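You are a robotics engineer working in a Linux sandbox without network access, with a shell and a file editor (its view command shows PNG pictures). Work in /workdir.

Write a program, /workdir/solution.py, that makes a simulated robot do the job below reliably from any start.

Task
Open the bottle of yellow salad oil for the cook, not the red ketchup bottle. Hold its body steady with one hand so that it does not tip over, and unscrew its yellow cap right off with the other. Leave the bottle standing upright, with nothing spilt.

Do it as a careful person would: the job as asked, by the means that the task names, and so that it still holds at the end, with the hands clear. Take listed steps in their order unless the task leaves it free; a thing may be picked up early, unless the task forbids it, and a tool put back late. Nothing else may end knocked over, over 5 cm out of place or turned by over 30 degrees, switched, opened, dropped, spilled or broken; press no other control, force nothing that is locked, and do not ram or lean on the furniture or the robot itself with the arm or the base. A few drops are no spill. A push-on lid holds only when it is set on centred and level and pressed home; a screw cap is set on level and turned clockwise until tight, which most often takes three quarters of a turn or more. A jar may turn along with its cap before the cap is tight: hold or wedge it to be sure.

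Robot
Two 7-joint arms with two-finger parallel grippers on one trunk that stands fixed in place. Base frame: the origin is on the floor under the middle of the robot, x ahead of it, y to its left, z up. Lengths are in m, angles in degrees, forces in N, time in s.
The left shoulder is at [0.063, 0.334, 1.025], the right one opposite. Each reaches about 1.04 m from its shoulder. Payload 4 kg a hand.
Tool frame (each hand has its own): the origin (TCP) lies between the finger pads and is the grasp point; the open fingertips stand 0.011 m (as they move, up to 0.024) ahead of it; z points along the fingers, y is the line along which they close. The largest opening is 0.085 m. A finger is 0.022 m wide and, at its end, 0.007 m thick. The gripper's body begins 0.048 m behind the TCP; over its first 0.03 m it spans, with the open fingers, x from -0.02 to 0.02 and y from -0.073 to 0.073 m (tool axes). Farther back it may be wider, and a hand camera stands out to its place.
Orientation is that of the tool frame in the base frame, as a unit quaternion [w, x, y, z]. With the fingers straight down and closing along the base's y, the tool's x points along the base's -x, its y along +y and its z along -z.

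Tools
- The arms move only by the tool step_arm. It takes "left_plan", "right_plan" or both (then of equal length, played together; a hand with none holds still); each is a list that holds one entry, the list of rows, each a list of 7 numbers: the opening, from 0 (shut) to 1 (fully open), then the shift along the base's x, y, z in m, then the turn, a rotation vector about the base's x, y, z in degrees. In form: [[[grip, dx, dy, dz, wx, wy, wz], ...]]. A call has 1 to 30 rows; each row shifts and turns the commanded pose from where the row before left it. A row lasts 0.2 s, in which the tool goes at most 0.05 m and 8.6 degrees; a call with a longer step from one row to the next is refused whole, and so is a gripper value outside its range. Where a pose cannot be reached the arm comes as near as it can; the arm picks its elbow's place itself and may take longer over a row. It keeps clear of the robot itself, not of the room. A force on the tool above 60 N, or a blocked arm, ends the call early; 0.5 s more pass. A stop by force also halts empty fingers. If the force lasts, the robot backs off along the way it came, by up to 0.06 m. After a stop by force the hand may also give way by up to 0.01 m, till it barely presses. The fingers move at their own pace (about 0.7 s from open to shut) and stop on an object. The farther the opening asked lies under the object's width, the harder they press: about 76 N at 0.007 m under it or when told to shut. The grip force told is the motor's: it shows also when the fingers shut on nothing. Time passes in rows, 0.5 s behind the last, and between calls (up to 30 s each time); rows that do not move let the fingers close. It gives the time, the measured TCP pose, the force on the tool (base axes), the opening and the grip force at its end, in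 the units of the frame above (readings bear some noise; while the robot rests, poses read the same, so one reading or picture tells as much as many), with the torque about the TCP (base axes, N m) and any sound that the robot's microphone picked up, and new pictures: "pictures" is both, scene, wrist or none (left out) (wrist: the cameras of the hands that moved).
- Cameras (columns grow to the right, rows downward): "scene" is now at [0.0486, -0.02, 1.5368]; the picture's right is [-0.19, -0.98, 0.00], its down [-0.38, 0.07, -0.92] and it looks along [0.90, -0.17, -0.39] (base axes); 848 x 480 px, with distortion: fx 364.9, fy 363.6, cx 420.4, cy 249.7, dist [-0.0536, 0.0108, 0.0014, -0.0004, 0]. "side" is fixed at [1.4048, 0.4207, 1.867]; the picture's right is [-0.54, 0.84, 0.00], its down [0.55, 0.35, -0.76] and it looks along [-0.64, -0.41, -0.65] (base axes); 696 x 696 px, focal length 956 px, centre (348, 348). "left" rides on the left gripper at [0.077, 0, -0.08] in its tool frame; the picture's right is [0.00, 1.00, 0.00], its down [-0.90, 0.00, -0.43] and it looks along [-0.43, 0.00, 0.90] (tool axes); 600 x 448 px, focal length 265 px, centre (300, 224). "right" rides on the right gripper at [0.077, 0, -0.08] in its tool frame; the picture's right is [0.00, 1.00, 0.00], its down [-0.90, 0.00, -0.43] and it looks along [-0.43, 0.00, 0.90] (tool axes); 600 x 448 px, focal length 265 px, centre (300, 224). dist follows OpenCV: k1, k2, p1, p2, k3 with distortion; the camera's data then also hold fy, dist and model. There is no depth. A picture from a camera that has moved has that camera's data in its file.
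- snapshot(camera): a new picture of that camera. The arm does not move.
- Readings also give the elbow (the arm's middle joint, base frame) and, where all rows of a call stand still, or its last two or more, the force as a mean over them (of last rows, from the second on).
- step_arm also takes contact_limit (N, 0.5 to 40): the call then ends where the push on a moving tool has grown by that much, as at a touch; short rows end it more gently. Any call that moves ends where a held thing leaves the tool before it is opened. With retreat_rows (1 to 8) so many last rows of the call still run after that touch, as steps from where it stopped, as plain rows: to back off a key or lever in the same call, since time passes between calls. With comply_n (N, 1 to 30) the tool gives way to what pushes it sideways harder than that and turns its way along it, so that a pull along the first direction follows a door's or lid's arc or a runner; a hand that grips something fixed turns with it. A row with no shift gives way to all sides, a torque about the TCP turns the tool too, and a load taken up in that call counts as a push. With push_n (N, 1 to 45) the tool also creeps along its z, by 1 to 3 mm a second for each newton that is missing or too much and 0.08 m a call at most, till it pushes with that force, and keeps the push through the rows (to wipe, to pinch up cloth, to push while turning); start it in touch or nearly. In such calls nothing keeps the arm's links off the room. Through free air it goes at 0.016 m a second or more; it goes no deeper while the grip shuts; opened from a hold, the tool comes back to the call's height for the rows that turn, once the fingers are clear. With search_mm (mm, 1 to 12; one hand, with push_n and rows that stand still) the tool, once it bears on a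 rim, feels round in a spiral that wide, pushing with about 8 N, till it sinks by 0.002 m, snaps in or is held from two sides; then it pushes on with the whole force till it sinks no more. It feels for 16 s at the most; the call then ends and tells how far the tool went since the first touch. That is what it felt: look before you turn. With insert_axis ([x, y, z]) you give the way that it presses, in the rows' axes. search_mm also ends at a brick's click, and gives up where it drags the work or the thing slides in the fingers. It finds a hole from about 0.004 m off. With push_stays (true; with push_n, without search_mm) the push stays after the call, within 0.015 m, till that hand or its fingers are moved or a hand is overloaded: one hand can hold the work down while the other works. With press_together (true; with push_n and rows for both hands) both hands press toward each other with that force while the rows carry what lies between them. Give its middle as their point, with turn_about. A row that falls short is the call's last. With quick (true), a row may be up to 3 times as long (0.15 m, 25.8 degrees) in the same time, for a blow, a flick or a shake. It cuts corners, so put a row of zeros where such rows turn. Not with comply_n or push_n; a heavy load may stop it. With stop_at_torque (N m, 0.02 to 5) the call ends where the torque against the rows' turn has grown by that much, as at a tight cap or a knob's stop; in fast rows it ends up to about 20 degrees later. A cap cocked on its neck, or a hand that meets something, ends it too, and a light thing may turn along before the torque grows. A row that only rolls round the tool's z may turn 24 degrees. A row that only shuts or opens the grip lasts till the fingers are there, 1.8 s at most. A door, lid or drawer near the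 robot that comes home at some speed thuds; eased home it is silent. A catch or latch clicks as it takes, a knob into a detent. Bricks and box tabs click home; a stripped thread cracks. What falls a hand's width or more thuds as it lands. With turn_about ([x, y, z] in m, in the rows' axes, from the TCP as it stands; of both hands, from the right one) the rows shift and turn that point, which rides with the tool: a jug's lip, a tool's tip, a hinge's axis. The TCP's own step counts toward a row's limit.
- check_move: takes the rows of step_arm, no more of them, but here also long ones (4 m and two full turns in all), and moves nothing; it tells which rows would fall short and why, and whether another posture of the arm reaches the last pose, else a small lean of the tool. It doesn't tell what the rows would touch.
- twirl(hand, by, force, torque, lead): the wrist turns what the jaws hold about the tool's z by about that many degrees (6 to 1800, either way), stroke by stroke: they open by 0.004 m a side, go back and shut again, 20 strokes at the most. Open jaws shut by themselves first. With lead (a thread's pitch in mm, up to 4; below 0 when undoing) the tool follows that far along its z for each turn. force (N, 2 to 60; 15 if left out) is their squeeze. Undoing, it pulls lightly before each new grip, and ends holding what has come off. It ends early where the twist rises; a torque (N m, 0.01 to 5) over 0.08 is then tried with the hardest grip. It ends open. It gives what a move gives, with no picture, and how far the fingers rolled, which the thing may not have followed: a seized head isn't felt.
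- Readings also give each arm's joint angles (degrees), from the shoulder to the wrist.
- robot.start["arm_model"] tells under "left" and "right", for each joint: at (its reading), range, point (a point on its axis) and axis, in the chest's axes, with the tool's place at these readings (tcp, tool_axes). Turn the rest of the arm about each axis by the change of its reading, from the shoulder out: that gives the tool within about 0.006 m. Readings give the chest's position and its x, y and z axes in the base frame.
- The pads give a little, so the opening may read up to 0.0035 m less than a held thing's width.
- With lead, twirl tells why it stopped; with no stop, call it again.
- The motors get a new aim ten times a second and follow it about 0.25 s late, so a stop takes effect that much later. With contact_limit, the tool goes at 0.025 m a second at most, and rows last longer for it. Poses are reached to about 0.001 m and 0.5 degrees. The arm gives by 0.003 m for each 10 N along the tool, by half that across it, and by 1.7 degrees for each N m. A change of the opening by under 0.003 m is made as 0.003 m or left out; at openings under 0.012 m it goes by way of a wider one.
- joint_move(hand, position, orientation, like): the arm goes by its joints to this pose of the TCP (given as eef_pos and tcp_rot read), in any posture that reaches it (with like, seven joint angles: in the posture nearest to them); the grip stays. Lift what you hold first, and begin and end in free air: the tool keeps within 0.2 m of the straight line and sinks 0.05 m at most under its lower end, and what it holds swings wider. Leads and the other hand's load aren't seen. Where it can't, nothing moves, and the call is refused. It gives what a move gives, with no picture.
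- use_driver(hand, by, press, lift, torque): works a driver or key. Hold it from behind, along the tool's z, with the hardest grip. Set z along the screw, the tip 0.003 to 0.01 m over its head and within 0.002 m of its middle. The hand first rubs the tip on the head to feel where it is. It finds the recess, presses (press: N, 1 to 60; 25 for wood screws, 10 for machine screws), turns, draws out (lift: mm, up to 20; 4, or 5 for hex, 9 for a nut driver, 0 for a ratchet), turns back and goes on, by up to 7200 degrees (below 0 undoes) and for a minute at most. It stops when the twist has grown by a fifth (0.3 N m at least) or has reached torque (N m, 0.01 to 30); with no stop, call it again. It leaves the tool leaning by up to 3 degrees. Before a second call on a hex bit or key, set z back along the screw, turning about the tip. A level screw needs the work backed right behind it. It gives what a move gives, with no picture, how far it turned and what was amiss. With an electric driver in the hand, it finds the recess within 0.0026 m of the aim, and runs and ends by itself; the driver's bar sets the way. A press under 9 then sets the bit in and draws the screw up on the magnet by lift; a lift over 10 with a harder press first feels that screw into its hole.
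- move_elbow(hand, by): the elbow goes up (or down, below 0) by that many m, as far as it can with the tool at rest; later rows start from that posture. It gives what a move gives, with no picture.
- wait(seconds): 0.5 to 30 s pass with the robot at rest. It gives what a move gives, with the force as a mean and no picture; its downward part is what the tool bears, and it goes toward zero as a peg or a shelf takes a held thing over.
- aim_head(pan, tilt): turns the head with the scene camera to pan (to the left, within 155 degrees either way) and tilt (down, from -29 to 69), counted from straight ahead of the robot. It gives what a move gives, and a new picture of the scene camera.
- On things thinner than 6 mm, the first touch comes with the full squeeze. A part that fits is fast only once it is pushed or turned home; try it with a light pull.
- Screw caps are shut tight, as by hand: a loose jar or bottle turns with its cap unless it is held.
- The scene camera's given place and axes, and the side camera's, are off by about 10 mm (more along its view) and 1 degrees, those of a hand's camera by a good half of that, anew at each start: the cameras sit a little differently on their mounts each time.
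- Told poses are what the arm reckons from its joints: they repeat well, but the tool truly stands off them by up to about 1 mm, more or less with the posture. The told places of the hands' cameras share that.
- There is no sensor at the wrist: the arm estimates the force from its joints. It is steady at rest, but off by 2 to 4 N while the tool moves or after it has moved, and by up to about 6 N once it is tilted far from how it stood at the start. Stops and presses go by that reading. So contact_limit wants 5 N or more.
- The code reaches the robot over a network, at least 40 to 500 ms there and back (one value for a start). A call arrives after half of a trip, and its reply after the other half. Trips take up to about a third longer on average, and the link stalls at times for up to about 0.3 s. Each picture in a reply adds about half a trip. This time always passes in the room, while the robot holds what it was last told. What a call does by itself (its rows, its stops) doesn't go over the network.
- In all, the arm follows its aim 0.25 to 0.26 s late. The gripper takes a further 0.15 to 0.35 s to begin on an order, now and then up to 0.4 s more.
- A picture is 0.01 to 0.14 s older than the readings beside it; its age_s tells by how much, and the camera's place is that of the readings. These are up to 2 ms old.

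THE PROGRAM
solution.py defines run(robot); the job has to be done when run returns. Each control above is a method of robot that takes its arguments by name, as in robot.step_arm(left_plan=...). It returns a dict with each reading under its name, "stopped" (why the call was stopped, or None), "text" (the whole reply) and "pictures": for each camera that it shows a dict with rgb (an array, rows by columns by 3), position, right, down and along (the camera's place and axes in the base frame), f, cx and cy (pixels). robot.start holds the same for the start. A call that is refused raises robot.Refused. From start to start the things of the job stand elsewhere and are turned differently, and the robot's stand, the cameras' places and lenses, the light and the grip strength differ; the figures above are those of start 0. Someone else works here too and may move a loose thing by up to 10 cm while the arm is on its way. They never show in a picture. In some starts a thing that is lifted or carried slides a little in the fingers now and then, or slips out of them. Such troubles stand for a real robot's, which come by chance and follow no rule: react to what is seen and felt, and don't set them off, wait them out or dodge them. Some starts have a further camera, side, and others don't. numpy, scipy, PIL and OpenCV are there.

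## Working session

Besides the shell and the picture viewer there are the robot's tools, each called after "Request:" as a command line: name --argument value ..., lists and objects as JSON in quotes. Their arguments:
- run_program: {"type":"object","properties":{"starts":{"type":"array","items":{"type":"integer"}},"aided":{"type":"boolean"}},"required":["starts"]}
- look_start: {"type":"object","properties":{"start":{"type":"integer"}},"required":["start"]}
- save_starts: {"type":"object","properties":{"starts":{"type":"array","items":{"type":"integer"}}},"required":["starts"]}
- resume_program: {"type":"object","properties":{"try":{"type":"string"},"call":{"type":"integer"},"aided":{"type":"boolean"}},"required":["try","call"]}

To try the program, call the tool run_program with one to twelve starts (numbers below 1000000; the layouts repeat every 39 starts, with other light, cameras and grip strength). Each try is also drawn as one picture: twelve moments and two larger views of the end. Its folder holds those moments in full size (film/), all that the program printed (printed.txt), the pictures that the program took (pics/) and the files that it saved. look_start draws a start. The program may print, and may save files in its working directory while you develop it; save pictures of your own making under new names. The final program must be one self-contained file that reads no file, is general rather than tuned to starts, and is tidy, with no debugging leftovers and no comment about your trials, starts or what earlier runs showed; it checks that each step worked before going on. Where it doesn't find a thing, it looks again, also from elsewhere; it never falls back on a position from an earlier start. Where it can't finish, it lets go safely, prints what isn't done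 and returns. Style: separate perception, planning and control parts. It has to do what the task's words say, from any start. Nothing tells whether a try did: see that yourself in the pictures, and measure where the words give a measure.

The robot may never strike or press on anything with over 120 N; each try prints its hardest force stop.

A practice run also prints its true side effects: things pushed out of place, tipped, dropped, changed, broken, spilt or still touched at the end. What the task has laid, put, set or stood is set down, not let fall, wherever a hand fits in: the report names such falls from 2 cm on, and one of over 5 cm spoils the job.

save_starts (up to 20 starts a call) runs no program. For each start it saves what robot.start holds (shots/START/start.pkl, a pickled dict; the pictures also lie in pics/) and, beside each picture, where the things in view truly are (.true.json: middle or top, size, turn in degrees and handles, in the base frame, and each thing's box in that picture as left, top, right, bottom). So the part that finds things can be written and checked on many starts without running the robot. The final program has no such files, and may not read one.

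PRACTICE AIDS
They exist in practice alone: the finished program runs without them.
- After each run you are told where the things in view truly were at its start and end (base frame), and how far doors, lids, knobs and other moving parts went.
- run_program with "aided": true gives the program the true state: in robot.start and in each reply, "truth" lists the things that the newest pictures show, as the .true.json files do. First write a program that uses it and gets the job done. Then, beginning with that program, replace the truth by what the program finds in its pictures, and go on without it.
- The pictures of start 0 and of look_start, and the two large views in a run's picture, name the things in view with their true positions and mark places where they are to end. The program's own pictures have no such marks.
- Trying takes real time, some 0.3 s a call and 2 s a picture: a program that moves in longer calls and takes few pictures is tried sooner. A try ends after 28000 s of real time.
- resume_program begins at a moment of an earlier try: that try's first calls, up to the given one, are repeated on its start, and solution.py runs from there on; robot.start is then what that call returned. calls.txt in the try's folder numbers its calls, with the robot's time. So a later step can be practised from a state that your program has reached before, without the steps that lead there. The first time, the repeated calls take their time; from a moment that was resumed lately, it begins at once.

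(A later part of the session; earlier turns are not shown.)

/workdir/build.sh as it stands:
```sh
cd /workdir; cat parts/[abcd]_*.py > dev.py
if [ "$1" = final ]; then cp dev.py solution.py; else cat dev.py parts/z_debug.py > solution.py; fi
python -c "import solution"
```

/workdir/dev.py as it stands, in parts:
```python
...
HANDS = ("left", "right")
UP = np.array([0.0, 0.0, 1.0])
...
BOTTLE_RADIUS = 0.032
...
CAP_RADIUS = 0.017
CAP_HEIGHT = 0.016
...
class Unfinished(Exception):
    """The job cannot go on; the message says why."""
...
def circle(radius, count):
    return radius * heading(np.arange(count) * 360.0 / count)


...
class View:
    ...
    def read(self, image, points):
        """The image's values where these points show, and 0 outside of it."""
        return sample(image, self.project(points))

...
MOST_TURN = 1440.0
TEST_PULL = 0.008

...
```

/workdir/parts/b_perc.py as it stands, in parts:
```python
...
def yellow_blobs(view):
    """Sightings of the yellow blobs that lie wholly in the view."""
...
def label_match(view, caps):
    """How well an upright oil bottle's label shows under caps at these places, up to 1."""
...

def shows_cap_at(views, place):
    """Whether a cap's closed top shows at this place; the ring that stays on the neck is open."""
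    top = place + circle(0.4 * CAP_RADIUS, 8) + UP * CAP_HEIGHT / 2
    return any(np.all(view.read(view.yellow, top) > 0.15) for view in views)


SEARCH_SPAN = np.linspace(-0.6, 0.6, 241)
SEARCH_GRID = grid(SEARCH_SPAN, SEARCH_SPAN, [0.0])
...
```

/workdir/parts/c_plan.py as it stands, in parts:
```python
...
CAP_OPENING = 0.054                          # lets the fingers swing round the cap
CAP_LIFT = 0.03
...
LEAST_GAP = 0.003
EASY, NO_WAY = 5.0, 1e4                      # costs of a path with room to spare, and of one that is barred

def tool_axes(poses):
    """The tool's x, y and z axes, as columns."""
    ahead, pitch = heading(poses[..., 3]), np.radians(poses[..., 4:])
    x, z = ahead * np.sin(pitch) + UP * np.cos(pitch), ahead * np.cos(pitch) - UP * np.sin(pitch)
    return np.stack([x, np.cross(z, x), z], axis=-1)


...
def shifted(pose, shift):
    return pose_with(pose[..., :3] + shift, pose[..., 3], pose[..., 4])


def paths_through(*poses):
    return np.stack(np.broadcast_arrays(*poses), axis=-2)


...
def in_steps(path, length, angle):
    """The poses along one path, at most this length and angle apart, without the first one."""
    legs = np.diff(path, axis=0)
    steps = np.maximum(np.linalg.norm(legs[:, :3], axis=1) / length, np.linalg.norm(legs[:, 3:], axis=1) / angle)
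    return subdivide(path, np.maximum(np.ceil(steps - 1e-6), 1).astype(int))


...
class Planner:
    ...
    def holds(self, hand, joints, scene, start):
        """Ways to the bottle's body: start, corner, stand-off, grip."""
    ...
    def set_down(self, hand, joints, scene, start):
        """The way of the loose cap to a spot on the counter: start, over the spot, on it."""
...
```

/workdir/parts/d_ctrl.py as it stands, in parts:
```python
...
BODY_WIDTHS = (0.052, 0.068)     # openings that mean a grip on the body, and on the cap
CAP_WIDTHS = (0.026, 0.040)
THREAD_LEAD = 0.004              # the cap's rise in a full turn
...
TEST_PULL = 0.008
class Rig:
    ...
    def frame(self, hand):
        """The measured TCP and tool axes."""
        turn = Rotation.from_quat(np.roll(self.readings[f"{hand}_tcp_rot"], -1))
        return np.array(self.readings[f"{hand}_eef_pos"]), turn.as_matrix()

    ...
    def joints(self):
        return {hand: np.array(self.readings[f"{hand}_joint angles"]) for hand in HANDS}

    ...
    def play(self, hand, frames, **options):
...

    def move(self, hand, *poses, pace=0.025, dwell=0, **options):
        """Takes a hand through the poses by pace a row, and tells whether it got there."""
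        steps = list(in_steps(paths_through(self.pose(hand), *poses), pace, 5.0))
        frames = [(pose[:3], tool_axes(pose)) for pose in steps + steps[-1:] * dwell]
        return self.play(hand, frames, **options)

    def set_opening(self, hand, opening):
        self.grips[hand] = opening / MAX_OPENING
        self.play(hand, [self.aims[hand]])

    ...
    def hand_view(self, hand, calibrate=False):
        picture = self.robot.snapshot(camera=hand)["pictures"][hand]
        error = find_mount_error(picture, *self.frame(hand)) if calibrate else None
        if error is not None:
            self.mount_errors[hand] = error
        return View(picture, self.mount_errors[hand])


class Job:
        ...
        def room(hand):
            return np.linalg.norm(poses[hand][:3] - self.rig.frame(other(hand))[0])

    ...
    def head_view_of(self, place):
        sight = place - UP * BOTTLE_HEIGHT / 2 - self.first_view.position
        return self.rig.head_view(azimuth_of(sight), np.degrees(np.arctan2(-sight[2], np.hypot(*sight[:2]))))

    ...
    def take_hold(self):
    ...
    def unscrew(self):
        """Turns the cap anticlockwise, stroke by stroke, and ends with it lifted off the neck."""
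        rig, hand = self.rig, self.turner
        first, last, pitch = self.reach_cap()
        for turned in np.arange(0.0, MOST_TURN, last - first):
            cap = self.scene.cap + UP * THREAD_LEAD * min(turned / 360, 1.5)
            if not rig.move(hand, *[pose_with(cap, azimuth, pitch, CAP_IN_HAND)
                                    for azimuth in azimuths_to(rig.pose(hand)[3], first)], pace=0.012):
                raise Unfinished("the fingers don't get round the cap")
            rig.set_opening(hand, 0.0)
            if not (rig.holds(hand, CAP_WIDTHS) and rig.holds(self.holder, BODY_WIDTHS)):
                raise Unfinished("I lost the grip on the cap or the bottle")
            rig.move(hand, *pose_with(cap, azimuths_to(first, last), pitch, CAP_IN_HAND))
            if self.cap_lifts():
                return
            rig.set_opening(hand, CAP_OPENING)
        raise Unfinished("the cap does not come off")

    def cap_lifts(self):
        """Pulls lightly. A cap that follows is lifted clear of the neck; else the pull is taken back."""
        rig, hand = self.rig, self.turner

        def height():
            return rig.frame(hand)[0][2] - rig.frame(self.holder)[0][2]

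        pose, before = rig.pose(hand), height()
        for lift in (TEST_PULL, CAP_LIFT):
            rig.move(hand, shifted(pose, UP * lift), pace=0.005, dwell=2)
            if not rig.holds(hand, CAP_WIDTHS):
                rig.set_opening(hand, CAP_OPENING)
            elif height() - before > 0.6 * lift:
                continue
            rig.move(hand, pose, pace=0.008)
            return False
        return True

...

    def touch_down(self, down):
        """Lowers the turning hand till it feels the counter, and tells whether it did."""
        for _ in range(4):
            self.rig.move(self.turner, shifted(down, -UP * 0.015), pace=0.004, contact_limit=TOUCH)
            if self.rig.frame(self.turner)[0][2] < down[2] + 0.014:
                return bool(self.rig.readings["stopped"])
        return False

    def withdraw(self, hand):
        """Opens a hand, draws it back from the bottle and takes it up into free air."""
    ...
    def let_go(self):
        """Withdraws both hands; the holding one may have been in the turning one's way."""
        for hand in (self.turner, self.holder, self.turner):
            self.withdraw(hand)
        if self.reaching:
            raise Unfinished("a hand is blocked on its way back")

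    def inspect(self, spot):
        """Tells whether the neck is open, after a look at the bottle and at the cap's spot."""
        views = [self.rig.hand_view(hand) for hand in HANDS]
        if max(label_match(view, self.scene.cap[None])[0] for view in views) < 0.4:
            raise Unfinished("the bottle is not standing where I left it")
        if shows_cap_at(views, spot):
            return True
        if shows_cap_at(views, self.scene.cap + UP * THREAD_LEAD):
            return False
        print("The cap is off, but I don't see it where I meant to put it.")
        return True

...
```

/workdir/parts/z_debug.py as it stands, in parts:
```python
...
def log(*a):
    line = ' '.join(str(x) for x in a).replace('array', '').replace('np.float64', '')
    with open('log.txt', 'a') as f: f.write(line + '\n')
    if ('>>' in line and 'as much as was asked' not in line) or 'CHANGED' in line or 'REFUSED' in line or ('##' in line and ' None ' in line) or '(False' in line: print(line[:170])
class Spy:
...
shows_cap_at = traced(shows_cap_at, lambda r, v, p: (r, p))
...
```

Request:
run_program --starts '[81,86,94,95,96,97,98,99,100,101,102,103]'

```text
start 81: the program crashed; ended at 133 s after 77 calls; force stops 0; side effects: oil bottle/cap is still touched; picture: runs/009_start81/film.png
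truly, at the start (base frame, m): salad oil bottle middle [0.84, 0.228, 0.979], turned 72.0 degrees
truly, at the end (base frame, m): salad oil bottle middle [0.841, 0.228, 0.979], turned 72.0 degrees; lid middle [0.842, 0.104, 0.917], turned -48.0 degrees; ketchup bottle middle [0.851, 0.329, 0.979], turned -86.0 degrees; lid middle [0.851, 0.329, 1.073], turned -86.0 degrees
Traceback (most recent call last):
  File "solution.py", line 998, in run
    def run(robot): _run(Spy(robot))
                    ~~~~^^^^^^^^^^^^
  File "solution.py", line 950, in run
    job.open_bottle()
    ~~~~~~~~~~~~~~~^^
  File "solution.py", line 940, in open_bottle
    spot = self.set_cap_down()
  File "solution.py", line 884, in set_cap_down
    if rig.move(hand, over, shifted(down, UP * 0.025), pace=0.02) and self.touch_down(down):
                                                                      ~~~~~~~~~~~~~~~^^^^^^
  File "solution.py", line 899, in touch_down
    self.rig.move(self.turner, shifted(down, -UP * 0.015), pace=0.004, contact_limit=TOUCH)
                                                                                     ^^^^^
NameError: name 'TOUCH' is not defined

start 86: the program crashed; ended at 125 s after 59 calls; force stops 0; side effects: oil bottle/cap is still touched; picture: runs/009_start86/film.png
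truly, at the start (base frame, m): salad oil bottle middle [0.949, 0.115, 0.979], turned -109.0 degrees
truly, at the end (base frame, m): salad oil bottle middle [0.949, 0.115, 0.979], turned -108.0 degrees; lid middle [0.948, 0.214, 0.918], turned 162.0 degrees; ketchup bottle middle [0.916, 0.396, 0.979], turned -86.0 degrees; lid middle [0.916, 0.396, 1.073], turned -86.0 degrees
Traceback (most recent call last):
  File "solution.py", line 998, in run
    def run(robot): _run(Spy(robot))
                    ~~~~^^^^^^^^^^^^
  File "solution.py", line 950, in run
    job.open_bottle()
    ~~~~~~~~~~~~~~~^^
  File "solution.py", line 940, in open_bottle
    spot = self.set_cap_down()
  File "solution.py", line 884, in set_cap_down
    if rig.move(hand, over, shifted(down, UP * 0.025), pace=0.02) and self.touch_down(down):
                                                                      ~~~~~~~~~~~~~~~^^^^^^
  File "solution.py", line 899, in touch_down
    self.rig.move(self.turner, shifted(down, -UP * 0.015), pace=0.004, contact_limit=TOUCH)
                                                                                     ^^^^^
NameError: name 'TOUCH' is not defined

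start 94: the program crashed; ended at 150 s after 77 calls; force stops 0; side effects: oil bottle/cap is still touched; picture: runs/009_start94/film.png
truly, at the start (base frame, m): salad oil bottle middle [0.735, -0.369, 0.979], turned 73.0 degrees
truly, at the end (base frame, m): salad oil bottle middle [0.736, -0.369, 0.979], turned 73.0 degrees; lid middle [0.735, -0.518, 0.917], turned -26.0 degrees; clear round tub middle [0.884, -0.602, 0.946], turned -96.0 degrees
Traceback (most recent call last):
  File "solution.py", line 998, in run
    def run(robot): _run(Spy(robot))
                    ~~~~^^^^^^^^^^^^
  File "solution.py", line 950, in run
    job.open_bottle()
    ~~~~~~~~~~~~~~~^^
  File "solution.py", line 940, in open_bottle
    spot = self.set_cap_down()
  File "solution.py", line 884, in set_cap_down
    if rig.move(hand, over, shifted(down, UP * 0.025), pace=0.02) and self.touch_down(down):
                                                                      ~~~~~~~~~~~~~~~^^^^^^
  File "solution.py", line 899, in touch_down
    self.rig.move(self.turner, shifted(down, -UP * 0.015), pace=0.004, contact_limit=TOUCH)
                                                                                     ^^^^^
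NameError: name 'TOUCH' is not defined

start 95: the program crashed; ended at 100 s after 56 calls; force stops 0; side effects: oil bottle is still touched; oil bottle/cap is still touched; picture: runs/009_start95/film.png
truly, at the start (base frame, m): salad oil bottle middle [0.851, 0.042, 0.979], turned 23.0 degrees
truly, at the end (base frame, m): salad oil bottle middle [0.852, 0.041, 0.979], turned 21.0 degrees; lid middle [0.85, -0.108, 0.919], turned -65.0 degrees; ketchup bottle middle [0.839, 0.192, 0.979], turned -95.0 degrees; lid middle [0.839, 0.192, 1.073], turned -95.0 degrees; clear round tub middle [0.86, -0.532, 0.946], turned -95.0 degrees
Traceback (most recent call last):
  File "solution.py", line 998, in run
    def run(robot): _run(Spy(robot))
                    ~~~~^^^^^^^^^^^^
  File "solution.py", line 950, in run
    job.open_bottle()
    ~~~~~~~~~~~~~~~^^
  File "solution.py", line 940, in open_bottle
    spot = self.set_cap_down()
  File "solution.py", line 884, in set_cap_down
    if rig.move(hand, over, shifted(down, UP * 0.025), pace=0.02) and self.touch_down(down):
                                                                      ~~~~~~~~~~~~~~~^^^^^^
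  File "solution.py", line 899, in touch_down
    self.rig.move(self.turner, shifted(down, -UP * 0.015), pace=0.004, contact_limit=TOUCH)
                                                                                     ^^^^^
NameError: name 'TOUCH' is not defined

start 96: the program crashed; ended at 102 s after 56 calls; force stops 0; side effects: oil bottle is still touched; oil bottle/cap is still touched; picture: runs/009_start96/film.png
truly, at the start (base frame, m): salad oil bottle middle [0.883, -0.001, 0.979], turned -82.0 degrees
truly, at the end (base frame, m): salad oil bottle middle [0.884, -0.001, 0.979], turned -78.0 degrees; lid middle [0.882, -0.152, 0.919], turned -171.0 degrees; ketchup bottle middle [0.967, 0.09, 0.979], turned -95.0 degrees; lid middle [0.967, 0.09, 1.073], turned -95.0 degrees; clear round tub middle [0.84, -0.524, 0.946], turned -95.0 degrees
Traceback (most recent call last):
  File "solution.py", line 998, in run
    def run(robot): _run(Spy(robot))
                    ~~~~^^^^^^^^^^^^
  File "solution.py", line 950, in run
    job.open_bottle()
    ~~~~~~~~~~~~~~~^^
  File "solution.py", line 940, in open_bottle
    spot = self.set_cap_down()
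  File "solution.py", line 884, in set_cap_down
    if rig.move(hand, over, shifted(down, UP * 0.025), pace=0.02) and self.touch_down(down):
                                                                      ~~~~~~~~~~~~~~~^^^^^^
  File "solution.py", line 899, in touch_down
    self.rig.move(self.turner, shifted(down, -UP * 0.015), pace=0.004, contact_limit=TOUCH)
                                                                                     ^^^^^
NameError: name 'TOUCH' is not defined

start 97: the program crashed; ended at 134 s after 77 calls; force stops 0; side effects: oil bottle/cap is still touched; picture: runs/009_start97/film.png
truly, at the start (base frame, m): salad oil bottle middle [0.904, 0.149, 0.979], turned -132.0 degrees
truly, at the end (base frame, m): salad oil bottle middle [0.903, 0.149, 0.979], turned -126.0 degrees; lid middle [0.852, 0.051, 0.917], turned 119.0 degrees; ketchup bottle middle [0.748, 0.332, 0.979], turned -86.0 degrees; lid middle [0.748, 0.332, 1.073], turned -86.0 degrees; clear round tub middle [0.903, -0.379, 0.946], turned -86.0 degrees
Traceback (most recent call last):
  File "solution.py", line 998, in run
    def run(robot): _run(Spy(robot))
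                    ~~~~^^^^^^^^^^^^
  File "solution.py", line 950, in run
    job.open_bottle()
    ~~~~~~~~~~~~~~~^^
  File "solution.py", line 940, in open_bottle
    spot = self.set_cap_down()
  File "solution.py", line 884, in set_cap_down
    if rig.move(hand, over, shifted(down, UP * 0.025), pace=0.02) and self.touch_down(down):
                                                                      ~~~~~~~~~~~~~~~^^^^^^
  File "solution.py", line 899, in touch_down
    self.rig.move(self.turner, shifted(down, -UP * 0.015), pace=0.004, contact_limit=TOUCH)
                                                                                     ^^^^^
NameError: name 'TOUCH' is not defined

start 98: the program crashed; ended at 126 s after 62 calls; force stops 0; side effects: oil bottle is still touched; oil bottle/cap is still touched; picture: runs/009_start98/film.png
truly, at the start (base frame, m): salad oil bottle middle [0.913, 0.034, 0.979], turned -100.0 degrees
truly, at the end (base frame, m): salad oil bottle middle [0.915, 0.034, 0.979], turned -98.0 degrees; lid middle [0.915, 0.214, 0.917], turned 166.0 degrees; ketchup bottle middle [0.977, 0.432, 0.979], turned -86.0 degrees; lid middle [0.977, 0.432, 1.073], turned -86.0 degrees
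Traceback (most recent call last):
  File "solution.py", line 998, in run
    def run(robot): _run(Spy(robot))
                    ~~~~^^^^^^^^^^^^
  File "solution.py", line 950, in run
    job.open_bottle()
    ~~~~~~~~~~~~~~~^^
  File "solution.py", line 940, in open_bottle
    spot = self.set_cap_down()
  File "solution.py", line 884, in set_cap_down
    if rig.move(hand, over, shifted(down, UP * 0.025), pace=0.02) and self.touch_down(down):
                                                                      ~~~~~~~~~~~~~~~^^^^^^
  File "solution.py", line 899, in touch_down
    self.rig.move(self.turner, shifted(down, -UP * 0.015), pace=0.004, contact_limit=TOUCH)
                                                                                     ^^^^^
NameError: name 'TOUCH' is not defined

start 99: the program crashed; ended at 120 s after 56 calls; force stops 0; side effects: oil bottle is still touched; oil bottle/cap is still touched; picture: runs/009_start99/film.png
truly, at the start (base frame, m): salad oil bottle middle [0.745, -0.089, 0.979], turned 179.0 degrees; lid middle [0.745, -0.089, 1.073], turned 179.0 degrees
truly, at the end (base frame, m): salad oil bottle middle [0.745, -0.089, 0.979], turned 178.0 degrees; lid middle [0.743, -0.269, 0.918], turned 95.0 degrees; clear round tub middle [0.857, -0.494, 0.946], turned -91.0 degrees; ketchup bottle middle [0.785, 0.228, 0.979], turned -91.0 degrees; lid middle [0.785, 0.228, 1.073], turned -91.0 degrees
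Traceback (most recent call last):
  File "solution.py", line 998, in run
    def run(robot): _run(Spy(robot))
                    ~~~~^^^^^^^^^^^^
  File "solution.py", line 950, in run
    job.open_bottle()
    ~~~~~~~~~~~~~~~^^
  File "solution.py", line 940, in open_bottle
    spot = self.set_cap_down()
  File "solution.py", line 884, in set_cap_down
    if rig.move(hand, over, shifted(down, UP * 0.025), pace=0.02) and self.touch_down(down):
                                                                      ~~~~~~~~~~~~~~~^^^^^^
  File "solution.py", line 899, in touch_down
    self.rig.move(self.turner, shifted(down, -UP * 0.015), pace=0.004, contact_limit=TOUCH)
                                                                                     ^^^^^
NameError: name 'TOUCH' is not defined

start 100: the program crashed; ended at 105 s after 62 calls; force stops 0; side effects: oil bottle is still touched; oil bottle/cap is still touched; picture: runs/009_start100/film.png
truly, at the start (base frame, m): salad oil bottle middle [0.777, 0.093, 0.979], turned -115.0 degrees
truly, at the end (base frame, m): salad oil bottle middle [0.777, 0.094, 0.979], turned -114.0 degrees; lid middle [0.776, 0.243, 0.918], turned 119.0 degrees; ketchup bottle middle [0.984, 0.241, 0.979], turned -85.0 degrees; lid middle [0.984, 0.241, 1.073], turned -85.0 degrees
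Traceback (most recent call last):
  File "solution.py", line 998, in run
    def run(robot): _run(Spy(robot))
                    ~~~~^^^^^^^^^^^^
  File "solution.py", line 950, in run
    job.open_bottle()
    ~~~~~~~~~~~~~~~^^
  File "solution.py", line 940, in open_bottle
    spot = self.set_cap_down()
  File "solution.py", line 884, in set_cap_down
    if rig.move(hand, over, shifted(down, UP * 0.025), pace=0.02) and self.touch_down(down):
                                                                      ~~~~~~~~~~~~~~~^^^^^^
  File "solution.py", line 899, in touch_down
    self.rig.move(self.turner, shifted(down, -UP * 0.015), pace=0.004, contact_limit=TOUCH)
                                                                                     ^^^^^
NameError: name 'TOUCH' is not defined

start 101: the program crashed; ended at 113 s after 61 calls; force stops 0; side effects: none; picture: runs/009_start101/film.png
truly, at the start (base frame, m): salad oil bottle middle [0.784, -0.037, 0.979], turned -144.0 degrees
truly, at the end (base frame, m): 
    >> heard: thud
    >> stopped in row 11 (right hand): the held thing left the tool; the commanded pose is now the measured one
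Traceback (most recent call last):
  File "solution.py", line 998, in run
    def run(robot): _run(Spy(robot))
                    ~~~~^^^^^^^^^^^^
  File "solution.py", line 950, in run
    job.open_bottle()
    ~~~~~~~~~~~~~~~^^
  File "solution.py", line 940, in open_bottle
    spot = self.set_cap_down()
  File "solution.py", line 884, in set_cap_down
    if rig.move(hand, over, shifted(down, UP * 0.025), pace=0.02) and self.touch_down(down):
                                                                      ~~~~~~~~~~~~~~~^^^^^^
  File "solution.py", line 899, in touch_down
    self.rig.move(self.turner, shifted(down, -UP * 0.015), pace=0.004, contact_limit=TOUCH)
                                                                                     ^^^^^
NameError: name 'TOUCH' is not defined

start 102: the program crashed; ended at 109 s after 62 calls; force stops 0; side effects: oil bottle is still touched; oil bottle/cap is still touched; picture: runs/009_start102/film.png
truly, at the start (base frame, m): salad oil bottle middle [0.735, 0.006, 0.979], turned 44.0 degrees; lid middle [0.59, 0.225, 1.073], turned -88.0 degrees; ketchup bottle middle [0.59, 0.225, 0.979], turned -88.0 degrees; clear round tub middle [0.531, -0.343, 0.946], turned -88.0 degrees; lid middle [0.735, 0.006, 1.073], turned 44.0 degrees
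truly, at the end (base frame, m): salad oil bottle middle [0.736, 0.006, 0.979], turned 45.0 degrees; lid middle [0.777, -0.173, 0.918], turned -55.0 degrees; ketchup bottle middle [0.59, 0.225, 0.979], turned -88.0 degrees; wire egg cutter middle [0.987, -0.353, 0.898], turned -18.0 degrees; wire egg cutter wire frame middle [0.984, -0.364, 0.915], turned to -0.0 degrees (shut 0.0, open 100.0); clear round tub middle [0.531, -0.343, 0.946], turned -88.0 degrees; lid middle [0.59, 0.225, 1.073], turned -88.0 degrees
truly, parts that move: wire egg cutter wire frame turns from 0 (shut) to 100 (open) degrees: -0 at the start, -0 to -0 on the way, -0 at the end
Traceback (most recent call last):
  File "solution.py", line 998, in run
    def run(robot): _run(Spy(robot))
                    ~~~~^^^^^^^^^^^^
  File "solution.py", line 950, in run
    job.open_bottle()
    ~~~~~~~~~~~~~~~^^
  File "solution.py", line 940, in open_bottle
    spot = self.set_cap_down()
  File "solution.py", line 884, in set_cap_down
    if rig.move(hand, over, shifted(down, UP * 0.025), pace=0.02) and self.touch_down(down):
                                                                      ~~~~~~~~~~~~~~~^^^^^^
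  File "solution.py", line 899, in touch_down
    self.rig.move(self.turner, shifted(down, -UP * 0.015), pace=0.004, contact_limit=TOUCH)
                                                                                     ^^^^^
NameError: name 'TOUCH' is not defined

start 103: the program crashed; ended at 97 s after 52 calls; force stops 0; side effects: oil bottle is still touched; oil bottle/cap is still touched; picture: runs/009_start103/film.png
truly, at the start (base frame, m): salad oil bottle middle [0.863, 0.159, 0.979], turned 120.0 degrees
truly, at the end (base frame, m): salad oil bottle middle [0.863, 0.16, 0.979], turned 120.0 degrees; lid middle [0.862, 0.339, 0.919], turned 32.0 degrees; ketchup bottle middle [1.044, 0.171, 0.979], turned -92.0 degrees; lid middle [1.044, 0.171, 1.073], turned -92.0 degrees
Traceback (most recent call last):
  File "solution.py", line 998, in run
    def run(robot): _run(Spy(robot))
                    ~~~~^^^^^^^^^^^^
  File "solution.py", line 950, in run
    job.open_bottle()
    ~~~~~~~~~~~~~~~^^
  File "solution.py", line 940, in open_bottle
    spot = self.set_cap_down()
  File "solution.py", line 884, in set_cap_down
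    if rig.move(hand, over, shifted(down, UP * 0.025), pace=0.02) and self.touch_down(down):
                                                                      ~~~~~~~~~~~~~~~^^^^^^
  File "solution.py", line 899, in touch_down
    self.rig.move(self.turner, shifted(down, -UP * 0.015), pace=0.004, contact_limit=TOUCH)
                                                                                     ^^^^^
NameError: name 'TOUCH' is not defined
```

```bash
cd /workdir && sed -i 's/^TEST_PULL = 0.008$/TEST_PULL = 0.008\nTOUCH = 6.0                      # N/' parts/d_ctrl.py && cat > lint.py <<'E'
import dis,builtins,types,dev,re
src=open('dev.py').read()
def walk(c):
    for i in dis.get_instructions(c):
        if i.opname=='LOAD_GLOBAL' and not hasattr(dev,i.argval) and not hasattr(builtins,i.argval): print('UNDEFINED',i.argval,c.co_name)
    for k in c.co_consts:
        if isinstance(k,types.CodeType): walk(k)
walk(compile(src,'dev.py','exec'))
for n in set(re.findall(r'def (\w+)',src)+re.findall(r'^([A-Z_]+) =',src,re.M)):
    if len(re.findall(r'\b'+n+r'\b',src))<2 and n!='run': print('unused',n)
for o,n in set(re.findall(r'\b(self|rig|planner|job)\.(\w+)',src)):
    if not re.search(r'def '+n+r'\b|self\.'+n+r'\b[^\n=(]* = |^    '+n+':',src,re.M): print('NO ATTR',o,n)
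for i,l in enumerate(src.split('\n')):
    if len(l)>120: print('long',i+1)
E
echo 'python lint.py' >> build.sh; sh build.sh; tail -22 runs/009_start101/log.txt | cut -c1-200; tail -12 runs/009_start101/calls.txt | cut -c1-200
```

```text
77.8 unscrew<open_bottle r [0.7806, -0.0347, 1.0815] F[-2.3, 1.5, -0.4] Tz0.06 o0.0548 g0.0 q[ 52  55  41  42  15  62 -66] | z0.9394 F[-2.2, -5.1, 3.0] o0.0599 
79.4 set_opening<unscrew r [0.7803, -0.0344, 1.0809] F[-2.7, 0.9, 0.1] Tz-0.01 o0.0332 g62.7 q[ 52  55  41  42  15  62 -66] | z0.9394 F[-1.9, -5.0, 2.1] o0.0599 
82.9 unscrew<open_bottle r [0.7807, -0.0393, 1.0813] F[-2.9, -1.4, 1.2] Tz0.08 o0.0332 g62.9 q[  2  38 -28  75  12  18   8] | z0.9394 F[-3.1, -6.0, 1.9] o0.0599 
84.4 cap_lifts<unscrew r [0.7817, -0.0392, 1.0864] F[-2.4, -1.0, -8.1] Tz0.14 o0.0332 g63.2 q[  2  37 -28  74  11  19   8] | z0.9444 F[-1.0, -5.3, 5.1] o0.0599 
85.3 cap_lifts<unscrew r [0.7814, -0.0398, 1.0815] F[-3.1, -1.4, -3.6] Tz0.19 o0.0332 g62.2 q[  1  38 -28  75  11  18   8] | z0.9394 F[-1.1, -6.6, 2.9] o0.0599 
86.5 set_opening<unscrew r [0.7811, -0.0399, 1.0808] F[-1.1, -0.6, -1.5] Tz0.0 o0.054 g0.1 q[  1  38 -28  75  11  18   8] | z0.9395 F[-3.1, -5.7, 2.2] o0.0599 
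90.1 unscrew<open_bottle r [0.7811, -0.0343, 1.0824] F[-2.2, 0.8, -0.7] Tz0.0 o0.054 g0.0 q[ 52  55  42  42  14  62 -65] | z0.9395 F[-3.1, -5.7, 2.5] o0.0599 
91.7 set_opening<unscrew r [0.7807, -0.0345, 1.0823] F[-2.8, 0.5, -0.4] Tz-0.01 o0.0332 g62.2 q[ 52  55  42  42  14  62 -65] | z0.9395 F[-2.8, -5.5, 2.2] o0.0599 
95.2 unscrew<open_bottle r [0.7804, -0.0399, 1.0825] F[-1.3, -0.3, 1.8] Tz0.01 o0.0332 g62.6 q[  2  37 -28  75  10  17   8] | z0.9393 F[-3.2, -5.6, 2.9] o0.0599 
96.6 cap_lifts<unscrew r [0.7807, -0.0401, 1.0897] F[-1.6, -0.5, -1.1] Tz-0.11 o0.0332 g62.6 q[  2  37 -28  74  10  19   8] | z0.9393 F[-3.0, -6.2, 2.4] o0.0599 
98.7 cap_lifts<unscrew r [0.7812, -0.0399, 1.1118] F[-2.1, -0.1, -1.3] Tz-0.13 o0.0332 g62.1 q[  2  36 -28  72  10  22   8] | z0.9393 F[-3.1, -6.4, 2.4] o0.0599 
  ## set_down ('right', 1.8, [[0.779, -0.217, 1.111, 7.361, 36.0], [0.779, -0.217, 0.898, 7.361, 36.0]]) 0.1s
101.4 set_cap_down<open_bottle r [0.78, -0.2179, 1.0834] F[-2.5, -0.5, -1.8] Tz-0.04 o0.0 g50.3 q[  8  27  -2  88  12  11 -12] | z0.9393 F[-2.3, -6.0, 2.2] o0.0599 STOP stopped in row 11 (right hand):
    >> heard: thud
    >> stopped in row 11 (right hand): the held thing left the tool; the commanded pose is now the measured one
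102.5 set_cap_down<open_bottle r [0.7803, -0.218, 1.1114] F[-2.5, -0.2, -1.9] Tz-0.07 o0.0 g50.6 q[  7  26  -4  84  11  16 -11] | z0.9395 F[-2.4, -5.9, 1.8] o0.0599 
103.7 set_opening<withdraw l [0.7824, -0.0361, 0.9395] F[-2.5, -6.2, 2.3] Tz1.07 o0.0853 g0.2 q[ 18  60 -25  92 -18 -59  29] | z1.1109 F[-2.7, -0.6, -1.7] o0.0 
105.7 withdraw<set_cap_down l [0.6911, -0.0077, 0.9524] F[-0.8, -5.4, 0.7] Tz0.7 o0.0853 g0.0 q[ 18  54 -26 112 -19 -72  26] | z1.1109 F[-2.9, -0.7, -1.8] o0.0 
  ## retreat ('left', 0.0, [[0.656, 0.034, 1.086, -25.97, 24.0], [0.621, 0.077, 1.221, -34.72, 40.0]]) 0.0s
109.0 withdraw<set_cap_down l [0.6217, 0.0765, 1.2219] F[-2.6, -5.2, -0.5] Tz0.66 o0.0853 g0.0 q[ 19  10   2  84 -21  40  28] | z1.111 F[-2.4, -0.2, -1.8] o0.0 
  ## set_down ('right', 0.4, [[0.779, -0.139, 1.111, 22.361, 35.731], [0.779, -0.139, 0.898, 22.361, 35.731]]) 0.1s
112.5 set_cap_down<open_bottle r [0.779, -0.1386, 0.9229] F[-0.1, -0.3, -0.7] Tz0.04 o0.0 g50.4 q[  1  44 -15  95  10 -11   5] | z1.2213 F[-2.6, -5.1, 1.7] o0.0853 
50 86.5 s step_arm
51 90.1 s step_arm
52 91.7 s step_arm
53 95.2 s step_arm
54 96.6 s step_arm
55 98.7 s step_arm
56 101.4 s step_arm
57 102.5 s step_arm
58 103.7 s step_arm
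59 105.7 s step_arm
60 109.0 s step_arm
61 112.5 s step_arm
```

View /workdir/runs/009_start101/film.png

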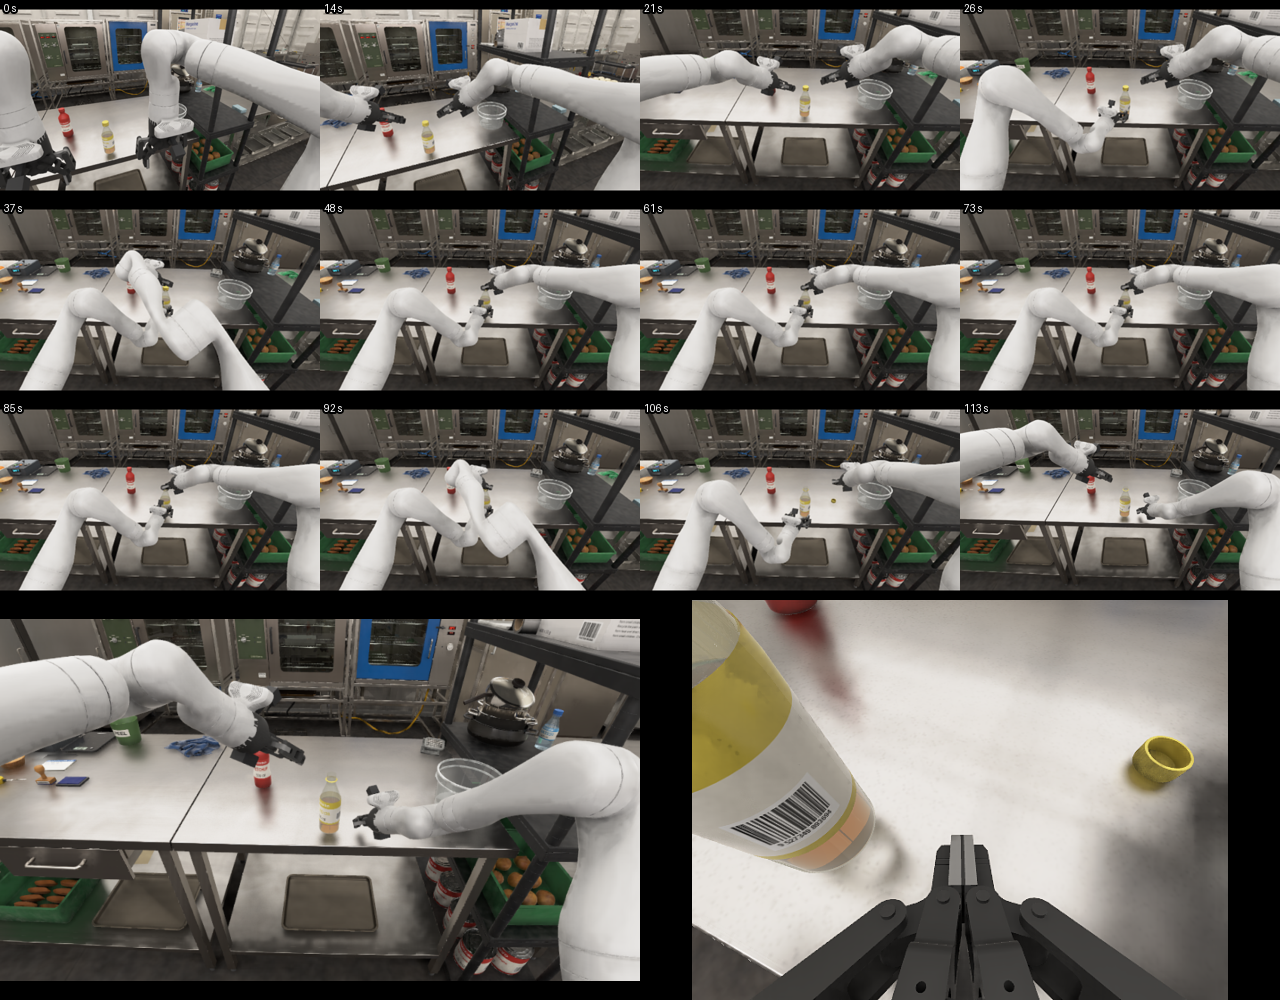

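```bash
cd /workdir && cat > ed.py <<'E'
def sub(s,a,b,new):
    i=s.index(a); j=s.index(b,i) if b else len(s); return s[:i]+new+s[j:]
def rep(s,a,b):
    assert s.count(a)==1,(s.count(a),a); return s.replace(a,b)
E
python - <<'E'
from ed import *
s=open('parts/b_perc.py').read()
s=sub(s,'def shows_cap_at','SEARCH_SPAN =','''def shows_cap_at(view, place):
    """Whether a cap's closed top shows at this place; the ring that stays on the neck is open."""
    top = place + circle(0.4 * CAP_RADIUS, 8) + UP * CAP_HEIGHT / 2
    return np.mean(view.read(view.yellow, top) > 0.15) > 0.8


def shows_loose_cap(view, foot):
    """Whether a yellow blob of the cap's width lies on the counter, beside the bottle that stands at foot."""
    offsets = [sighting.place - foot for sighting in yellow_blobs(view)]
    return any(abs(offset[2]) < 0.2 * (view.position - foot)[2] and BOTTLE_RADIUS < np.hypot(*offset[:2]) < 0.6
               for offset in offsets)


''')
open('parts/b_perc.py','w').write(s)
s=open('parts/d_ctrl.py').read()
s=rep(s,"CAP_WIDTHS = (0.026, 0.040)","CAP_WIDTHS = (0.030, 0.040)")
s=rep(s,"TEST_PULL = 0.008","TEST_PULL = 0.006")
s=rep(s,"            if self.cap_lifts():","            if self.cap_comes_off():")
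s=sub(s,'    def cap_lifts','    def touch_down','''    def cap_comes_off(self):
        """Pulls lightly. A cap that follows is lifted clear of the neck; else the pull is taken back."""
        rig, hand = self.rig, self.turner

        def height():
            return rig.frame(hand)[0][2] - rig.frame(self.holder)[0][2]

        pose, before = rig.pose(hand), height()
        for lift in (TEST_PULL, CAP_LIFT):
            rig.move(hand, shifted(pose, UP * lift), pace=lift / 4)
            if rig.holds(hand, CAP_WIDTHS) and height() - before < 0.6 * lift:
                rig.move(hand, pose, pace=0.008)
                return False
        return True

    # Putting down and letting go

    def plan_set_down(self):
        """The cap's way to the counter. The holding hand withdraws first if it leaves too little room."""
        motion = self.planner.set_down(self.turner, self.rig.joints(), self.scene, self.rig.pose(self.turner))
        if motion.cost > EASY and self.holder in self.reaching:
            self.withdraw(self.holder)
            motion = self.planner.set_down(self.turner, self.rig.joints(), self.scene, self.rig.pose(self.turner))
        return motion

    def set_cap_down(self):
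        """Sets the cap on the counter beside the bottle. It ends with empty fingers, also if the cap slips."""
        rig, hand = self.rig, self.turner
        over_neck = rig.pose(hand)
        for attempt in itertools.count():
            if not rig.holds(hand, CAP_WIDTHS):
                print("The cap has slipped out of the fingers.")
                return
            motion = self.plan_set_down()
            if attempt == 3 or not motion.possible:
                break
            _, over, down = motion.path
            if rig.move(hand, over, shifted(down, UP * 0.025)) and self.touch_down(down):
                rig.set_opening(hand, CAP_OPENING)
                rig.move(hand, over)
                return
            rig.move(hand, shifted(rig.pose(hand), UP * (over[2] - rig.pose(hand)[2])))
            elsewhere = np.linalg.norm((self.scene.spots - down[:3])[:, :2], axis=1) > 0.035
            self.scene = replace(self.scene, spots=self.scene.spots[elsewhere], bare=self.scene.bare[elsewhere])
        rig.move(hand, over_neck)
        rig.move(hand, shifted(over_neck, -UP * CAP_LIFT), pace=0.004, contact_limit=TOUCH)
        raise Unfinished("there is no room to put the cap down, so it lies loose on the neck")

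''')
s=sub(s,'    def inspect','''

def run''','''    def neck_is_open(self):
        return not shows_cap_at(self.rig.hand_view(self.turner), self.scene.cap + UP * THREAD_LEAD)

    def inspect(self):
        """A last look, with the hands clear, at the bottle and for the cap."""
        views = [self.rig.hand_view(hand) for hand in HANDS]
        if max(label_match(view, self.scene.cap[None])[0] for view in views) < 0.4:
            raise Unfinished("the bottle is not standing where I left it")
        views.append(self.head_view_of(self.scene.cap))
        if not any(shows_loose_cap(view, self.scene.foot) for view in views):
            print("The cap is off, but I don't see it on the counter.")

    # The whole job

    def open_bottle(self):
        for _ in range(3):
            if not self.rig.holds(self.holder, BODY_WIDTHS):
                self.take_hold()
            self.unscrew()
            self.set_cap_down()
            self.withdraw(self.turner)
            if self.neck_is_open():
                self.let_go()
                self.inspect()
                return
        raise Unfinished("the cap is still on the neck")
''')
s=rep(s,"pace=0.025, dwell=0, **options","pace=0.025, **options")
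s=rep(s,'''        steps = list(in_steps(paths_through(self.pose(hand), *poses), pace, 5.0))
        frames = [(pose[:3], tool_axes(pose)) for pose in steps + steps[-1:] * dwell]
        return self.play(hand, frames, **options)
''','''        steps = in_steps(paths_through(self.pose(hand), *poses), pace, 5.0)
        return self.play(hand, [(pose[:3], tool_axes(pose)) for pose in steps], **options)
''')
open('parts/d_ctrl.py','w').write(s)
s=open('parts/c_plan.py').read()
s=rep(s,"EASY, NO_WAY = 5.0, 1e4 ","EASY, NO_WAY = 8.0, 1e4 ")
open('parts/c_plan.py','w').write(s)
s=open('parts/z_debug.py').read()
s=rep(s,"'(False' in line","'(True' in line")
open('parts/z_debug.py','w').write(s)
E
sh build.sh
```

```text
(no output)
```

Request:
run_program --starts '[81,101,102]'

```text
start 81: the program ran to its end; ended at 148 s after 87 calls; force stops 0; side effects: none; picture: runs/010_start81/film.png
truly, at the start (base frame, m): salad oil bottle middle [0.84, 0.228, 0.979], turned 72.0 degrees
truly, at the end (base frame, m): salad oil bottle middle [0.841, 0.228, 0.979], turned 71.0 degrees; lid middle [0.851, 0.329, 1.073], turned -86.0 degrees; ketchup bottle middle [0.851, 0.329, 0.979], turned -86.0 degrees; lid middle [0.79, 0.408, 0.888], turned -33.0 degrees
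The oil bottle stands open.

start 101: the program ran to its end; ended at 119 s after 67 calls; force stops 0; side effects: none; picture: runs/010_start101/film.png
truly, at the start (base frame, m): salad oil bottle middle [0.784, -0.037, 0.979], turned -144.0 degrees
truly, at the end (base frame, m): salad oil bottle middle [0.784, -0.037, 0.979], turned -145.0 degrees; lid middle [0.872, -0.175, 0.897], turned 29.0 degrees
    >> stopped in row 16 (right hand): the held thing left the tool; the commanded pose is now the measured one
The cap has slipped out of the fingers.
The oil bottle stands open.

start 102: the program ran to its end; ended at 130 s after 75 calls; force stops 0; side effects: none; picture: runs/010_start102/film.png
truly, at the start (base frame, m): salad oil bottle middle [0.735, 0.006, 0.979], turned 44.0 degrees; lid middle [0.59, 0.225, 1.073], turned -88.0 degrees; ketchup bottle middle [0.59, 0.225, 0.979], turned -88.0 degrees; clear round tub middle [0.531, -0.343, 0.946], turned -88.0 degrees; lid middle [0.735, 0.006, 1.073], turned 44.0 degrees
truly, at the end (base frame, m): salad oil bottle middle [0.736, 0.007, 0.979], turned 44.0 degrees; lid middle [0.59, 0.225, 1.073], turned -88.0 degrees; ketchup bottle middle [0.59, 0.225, 0.979], turned -88.0 degrees; clear round tub middle [0.531, -0.343, 0.946], turned -88.0 degrees; lid middle [0.779, -0.171, 0.888], turned -57.0 degrees
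truly, parts that move: wire egg cutter wire frame turns from 0 (shut) to 100 (open) degrees: -0 at the start, -0 to -0 on the way, -0 at the end
The oil bottle stands open.
```

View /workdir/runs/010_start101/film.png

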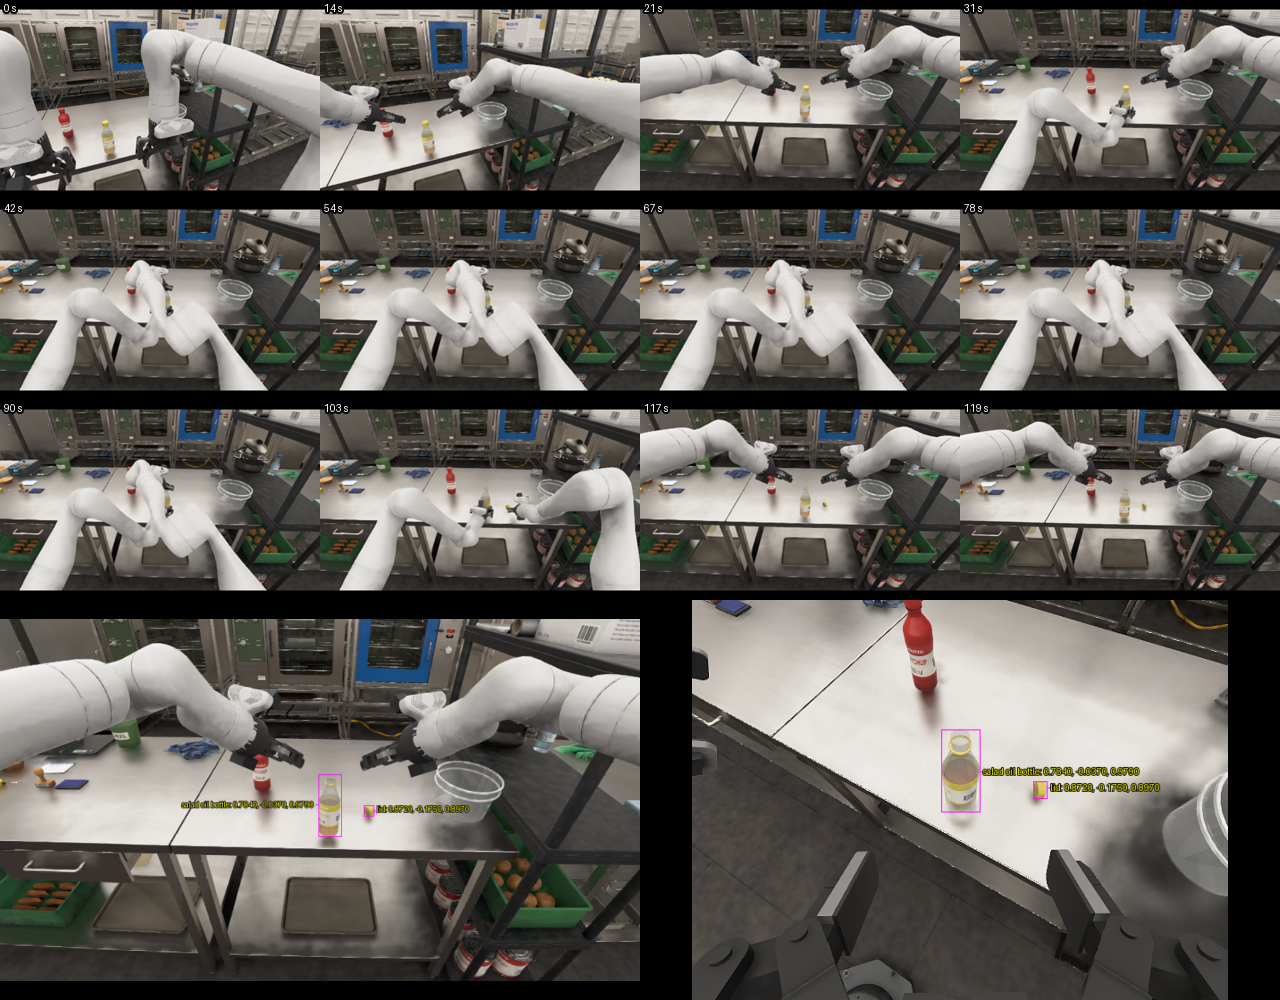

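```bash
cd /workdir && tail -27 runs/010_start101/log.txt | cut -c1-170
```

```text
79.6 set_opening<unscrew r [0.7807, -0.0348, 1.0813] F[-2.7, 0.5, 0.2] Tz0.0 o0.0332 g62.6 q[ 52  55  41  42  15  62 -66] | z0.9397 F[-2.6, -5.3, 3.4] o0.0599 
83.1 unscrew<open_bottle r [0.7799, -0.0394, 1.0818] F[-1.5, 0.6, 1.6] Tz0.0 o0.0332 g62.4 q[  1  38 -29  75  12  18   7] | z0.9395 F[-3.7, -5.4, 4.2] o0.0599 
84.5 cap_comes_off<unscrew r [0.7807, -0.0398, 1.0826] F[-2.6, -0.1, -7.3] Tz0.09 o0.0332 g63.1 q[  1  38 -29  75  12  18   7] | z0.9403 F[-1.7, -5.8, 4.8] o0.0599 
85.4 cap_comes_off<unscrew r [0.7809, -0.0395, 1.0817] F[-2.9, -1.2, -3.6] Tz0.18 o0.0332 g62.2 q[  1  38 -28  75  12  18   7] | z0.9396 F[-0.9, -6.6, 4.5] o0.0599 
86.6 set_opening<unscrew r [0.7816, -0.0401, 1.0815] F[-1.6, -1.3, -0.6] Tz0.07 o0.054 g0.0 q[  1  38 -29  75  12  18   7] | z0.9397 F[-1.6, -6.6, 3.8] o0.0599 
90.1 unscrew<open_bottle r [0.7808, -0.0348, 1.0822] F[-1.8, 0.3, -0.8] Tz0.07 o0.054 g0.0 q[ 52  55  42  43  14  61 -65] | z0.9396 F[-1.1, -6.4, 3.9] o0.0599 
91.7 set_opening<unscrew r [0.7806, -0.0348, 1.082] F[-1.9, 1.3, -0.3] Tz-0.05 o0.0332 g63.0 q[ 52  55  42  42  14  62 -66] | z0.9396 F[-1.1, -6.2, 4.1] o0.0599 
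95.2 unscrew<open_bottle r [0.7808, -0.0395, 1.0822] F[-1.3, 0.3, 0.2] Tz0.06 o0.0332 g62.7 q[  1  38 -28  75  11  18   8] | z0.9394 F[-1.6, -6.3, 5.1] o0.0599 
96.6 cap_comes_off<unscrew r [0.7809, -0.0403, 1.0887] F[-1.6, 0.2, -1.8] Tz-0.11 o0.0332 g63.2 q[  1  37 -28  74  11  19   8] | z0.9394 F[-1.9, -6.5, 4.7] o0.0599 
98.0 cap_comes_off<unscrew r [0.7808, -0.0401, 1.1118] F[-2.4, -1.0, -0.9] Tz-0.17 o0.0332 g62.5 q[  1  36 -29  72  10  23   8] | z0.9394 F[-2.1, -6.9, 4.3] o0.0599 
  ## set_down ('right', 1.8, [[0.779, -0.217, 1.111, 7.387, 36.0], [0.779, -0.217, 0.899, 7.387, 36.0]]) 0.1s
102.7 set_cap_down<open_bottle r [0.7795, -0.2185, 0.9268] F[-3.1, -1.9, -1.4] Tz0.08 o0.0 g50.2 q[ 15  40   9  99  10 -14 -15] | z0.9394 F[-2.1, -7.1, 4.3] o0.0599 STOP 
    >> stopped in row 16 (right hand): the held thing left the tool; the commanded pose is now the measured one
104.9 set_cap_down<open_bottle r [0.7798, -0.2187, 1.1117] F[-3.0, 0.4, -2.2] Tz-0.1 o0.0 g50.1 q[  8  26  -3  85  12  15 -12] | z0.9394 F[-1.6, -7.3, 4.8] o0.0599 
106.8 set_opening<withdraw r [0.7794, -0.2186, 1.1122] F[-2.8, 0.3, -2.0] Tz-0.05 o0.0853 g0.2 q[  8  26  -3  85  12  15 -12] | z0.9394 F[-2.1, -7.0, 4.7] o0.0599 
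107.6 withdraw<open_bottle r [0.7794, -0.2185, 1.1121] F[-2.8, 0.3, -2.0] Tz-0.04 o0.0853 g0.1 q[  8  26  -3  85  12  15 -12] | z0.9394 F[-2.0, -7.1, 4.8] o0.0599 
  ## retreat ('right', 0.0, [[0.695, -0.177, 1.166, 18.238, 37.823], [0.611, -0.135, 1.221, 29.29, 40.0]]) 0.0s
110.5 withdraw<open_bottle r [0.611, -0.1351, 1.2215] F[-1.6, 0.9, -0.6] Tz-0.19 o0.0853 g0.0 q[-15   7 -32  88 -12  37  21] | z0.9394 F[-1.8, -7.3, 4.4] o0.0599 
   snapshot {'camera': 'right'} neck_is_open<open_bottle []
  ## shows_cap_at (np.False_, ([ 0.7852, -0.0372,  1.0749])) 0.0s
112.2 set_opening<withdraw l [0.7822, -0.0361, 0.9393] F[-1.4, -6.0, 1.8] Tz0.84 o0.0853 g0.0 q[ 18  60 -24  92 -18 -59  29] | z1.2216 F[-1.6, 0.9, -0.6] o0.0853 
114.2 withdraw<let_go l [0.6903, -0.0069, 0.9534] F[-1.9, -6.1, 0.3] Tz0.84 o0.0853 g0.1 q[ 18  54 -26 112 -20 -72  26] | z1.2215 F[-1.5, 0.9, -0.6] o0.0853 
  ## retreat ('left', 0.0, [[0.656, 0.035, 1.087, -25.962, 24.0], [0.621, 0.077, 1.221, -34.71, 40.0]]) 0.0s
117.3 withdraw<let_go l [0.6208, 0.0769, 1.2214] F[-2.5, -2.8, 0.7] Tz0.52 o0.0853 g0.2 q[ 22  10   5  84 -21  40  28] | z1.2215 F[-2.3, 0.6, -0.7] o0.0853 
   snapshot {'camera': 'left'} inspect<open_bottle []
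   snapshot {'camera': 'right'} inspect<open_bottle []
   aim_head {'pan': 0.18714224210485586, 'tilt': 36.945095958264346} head_view<head_view_of []
```

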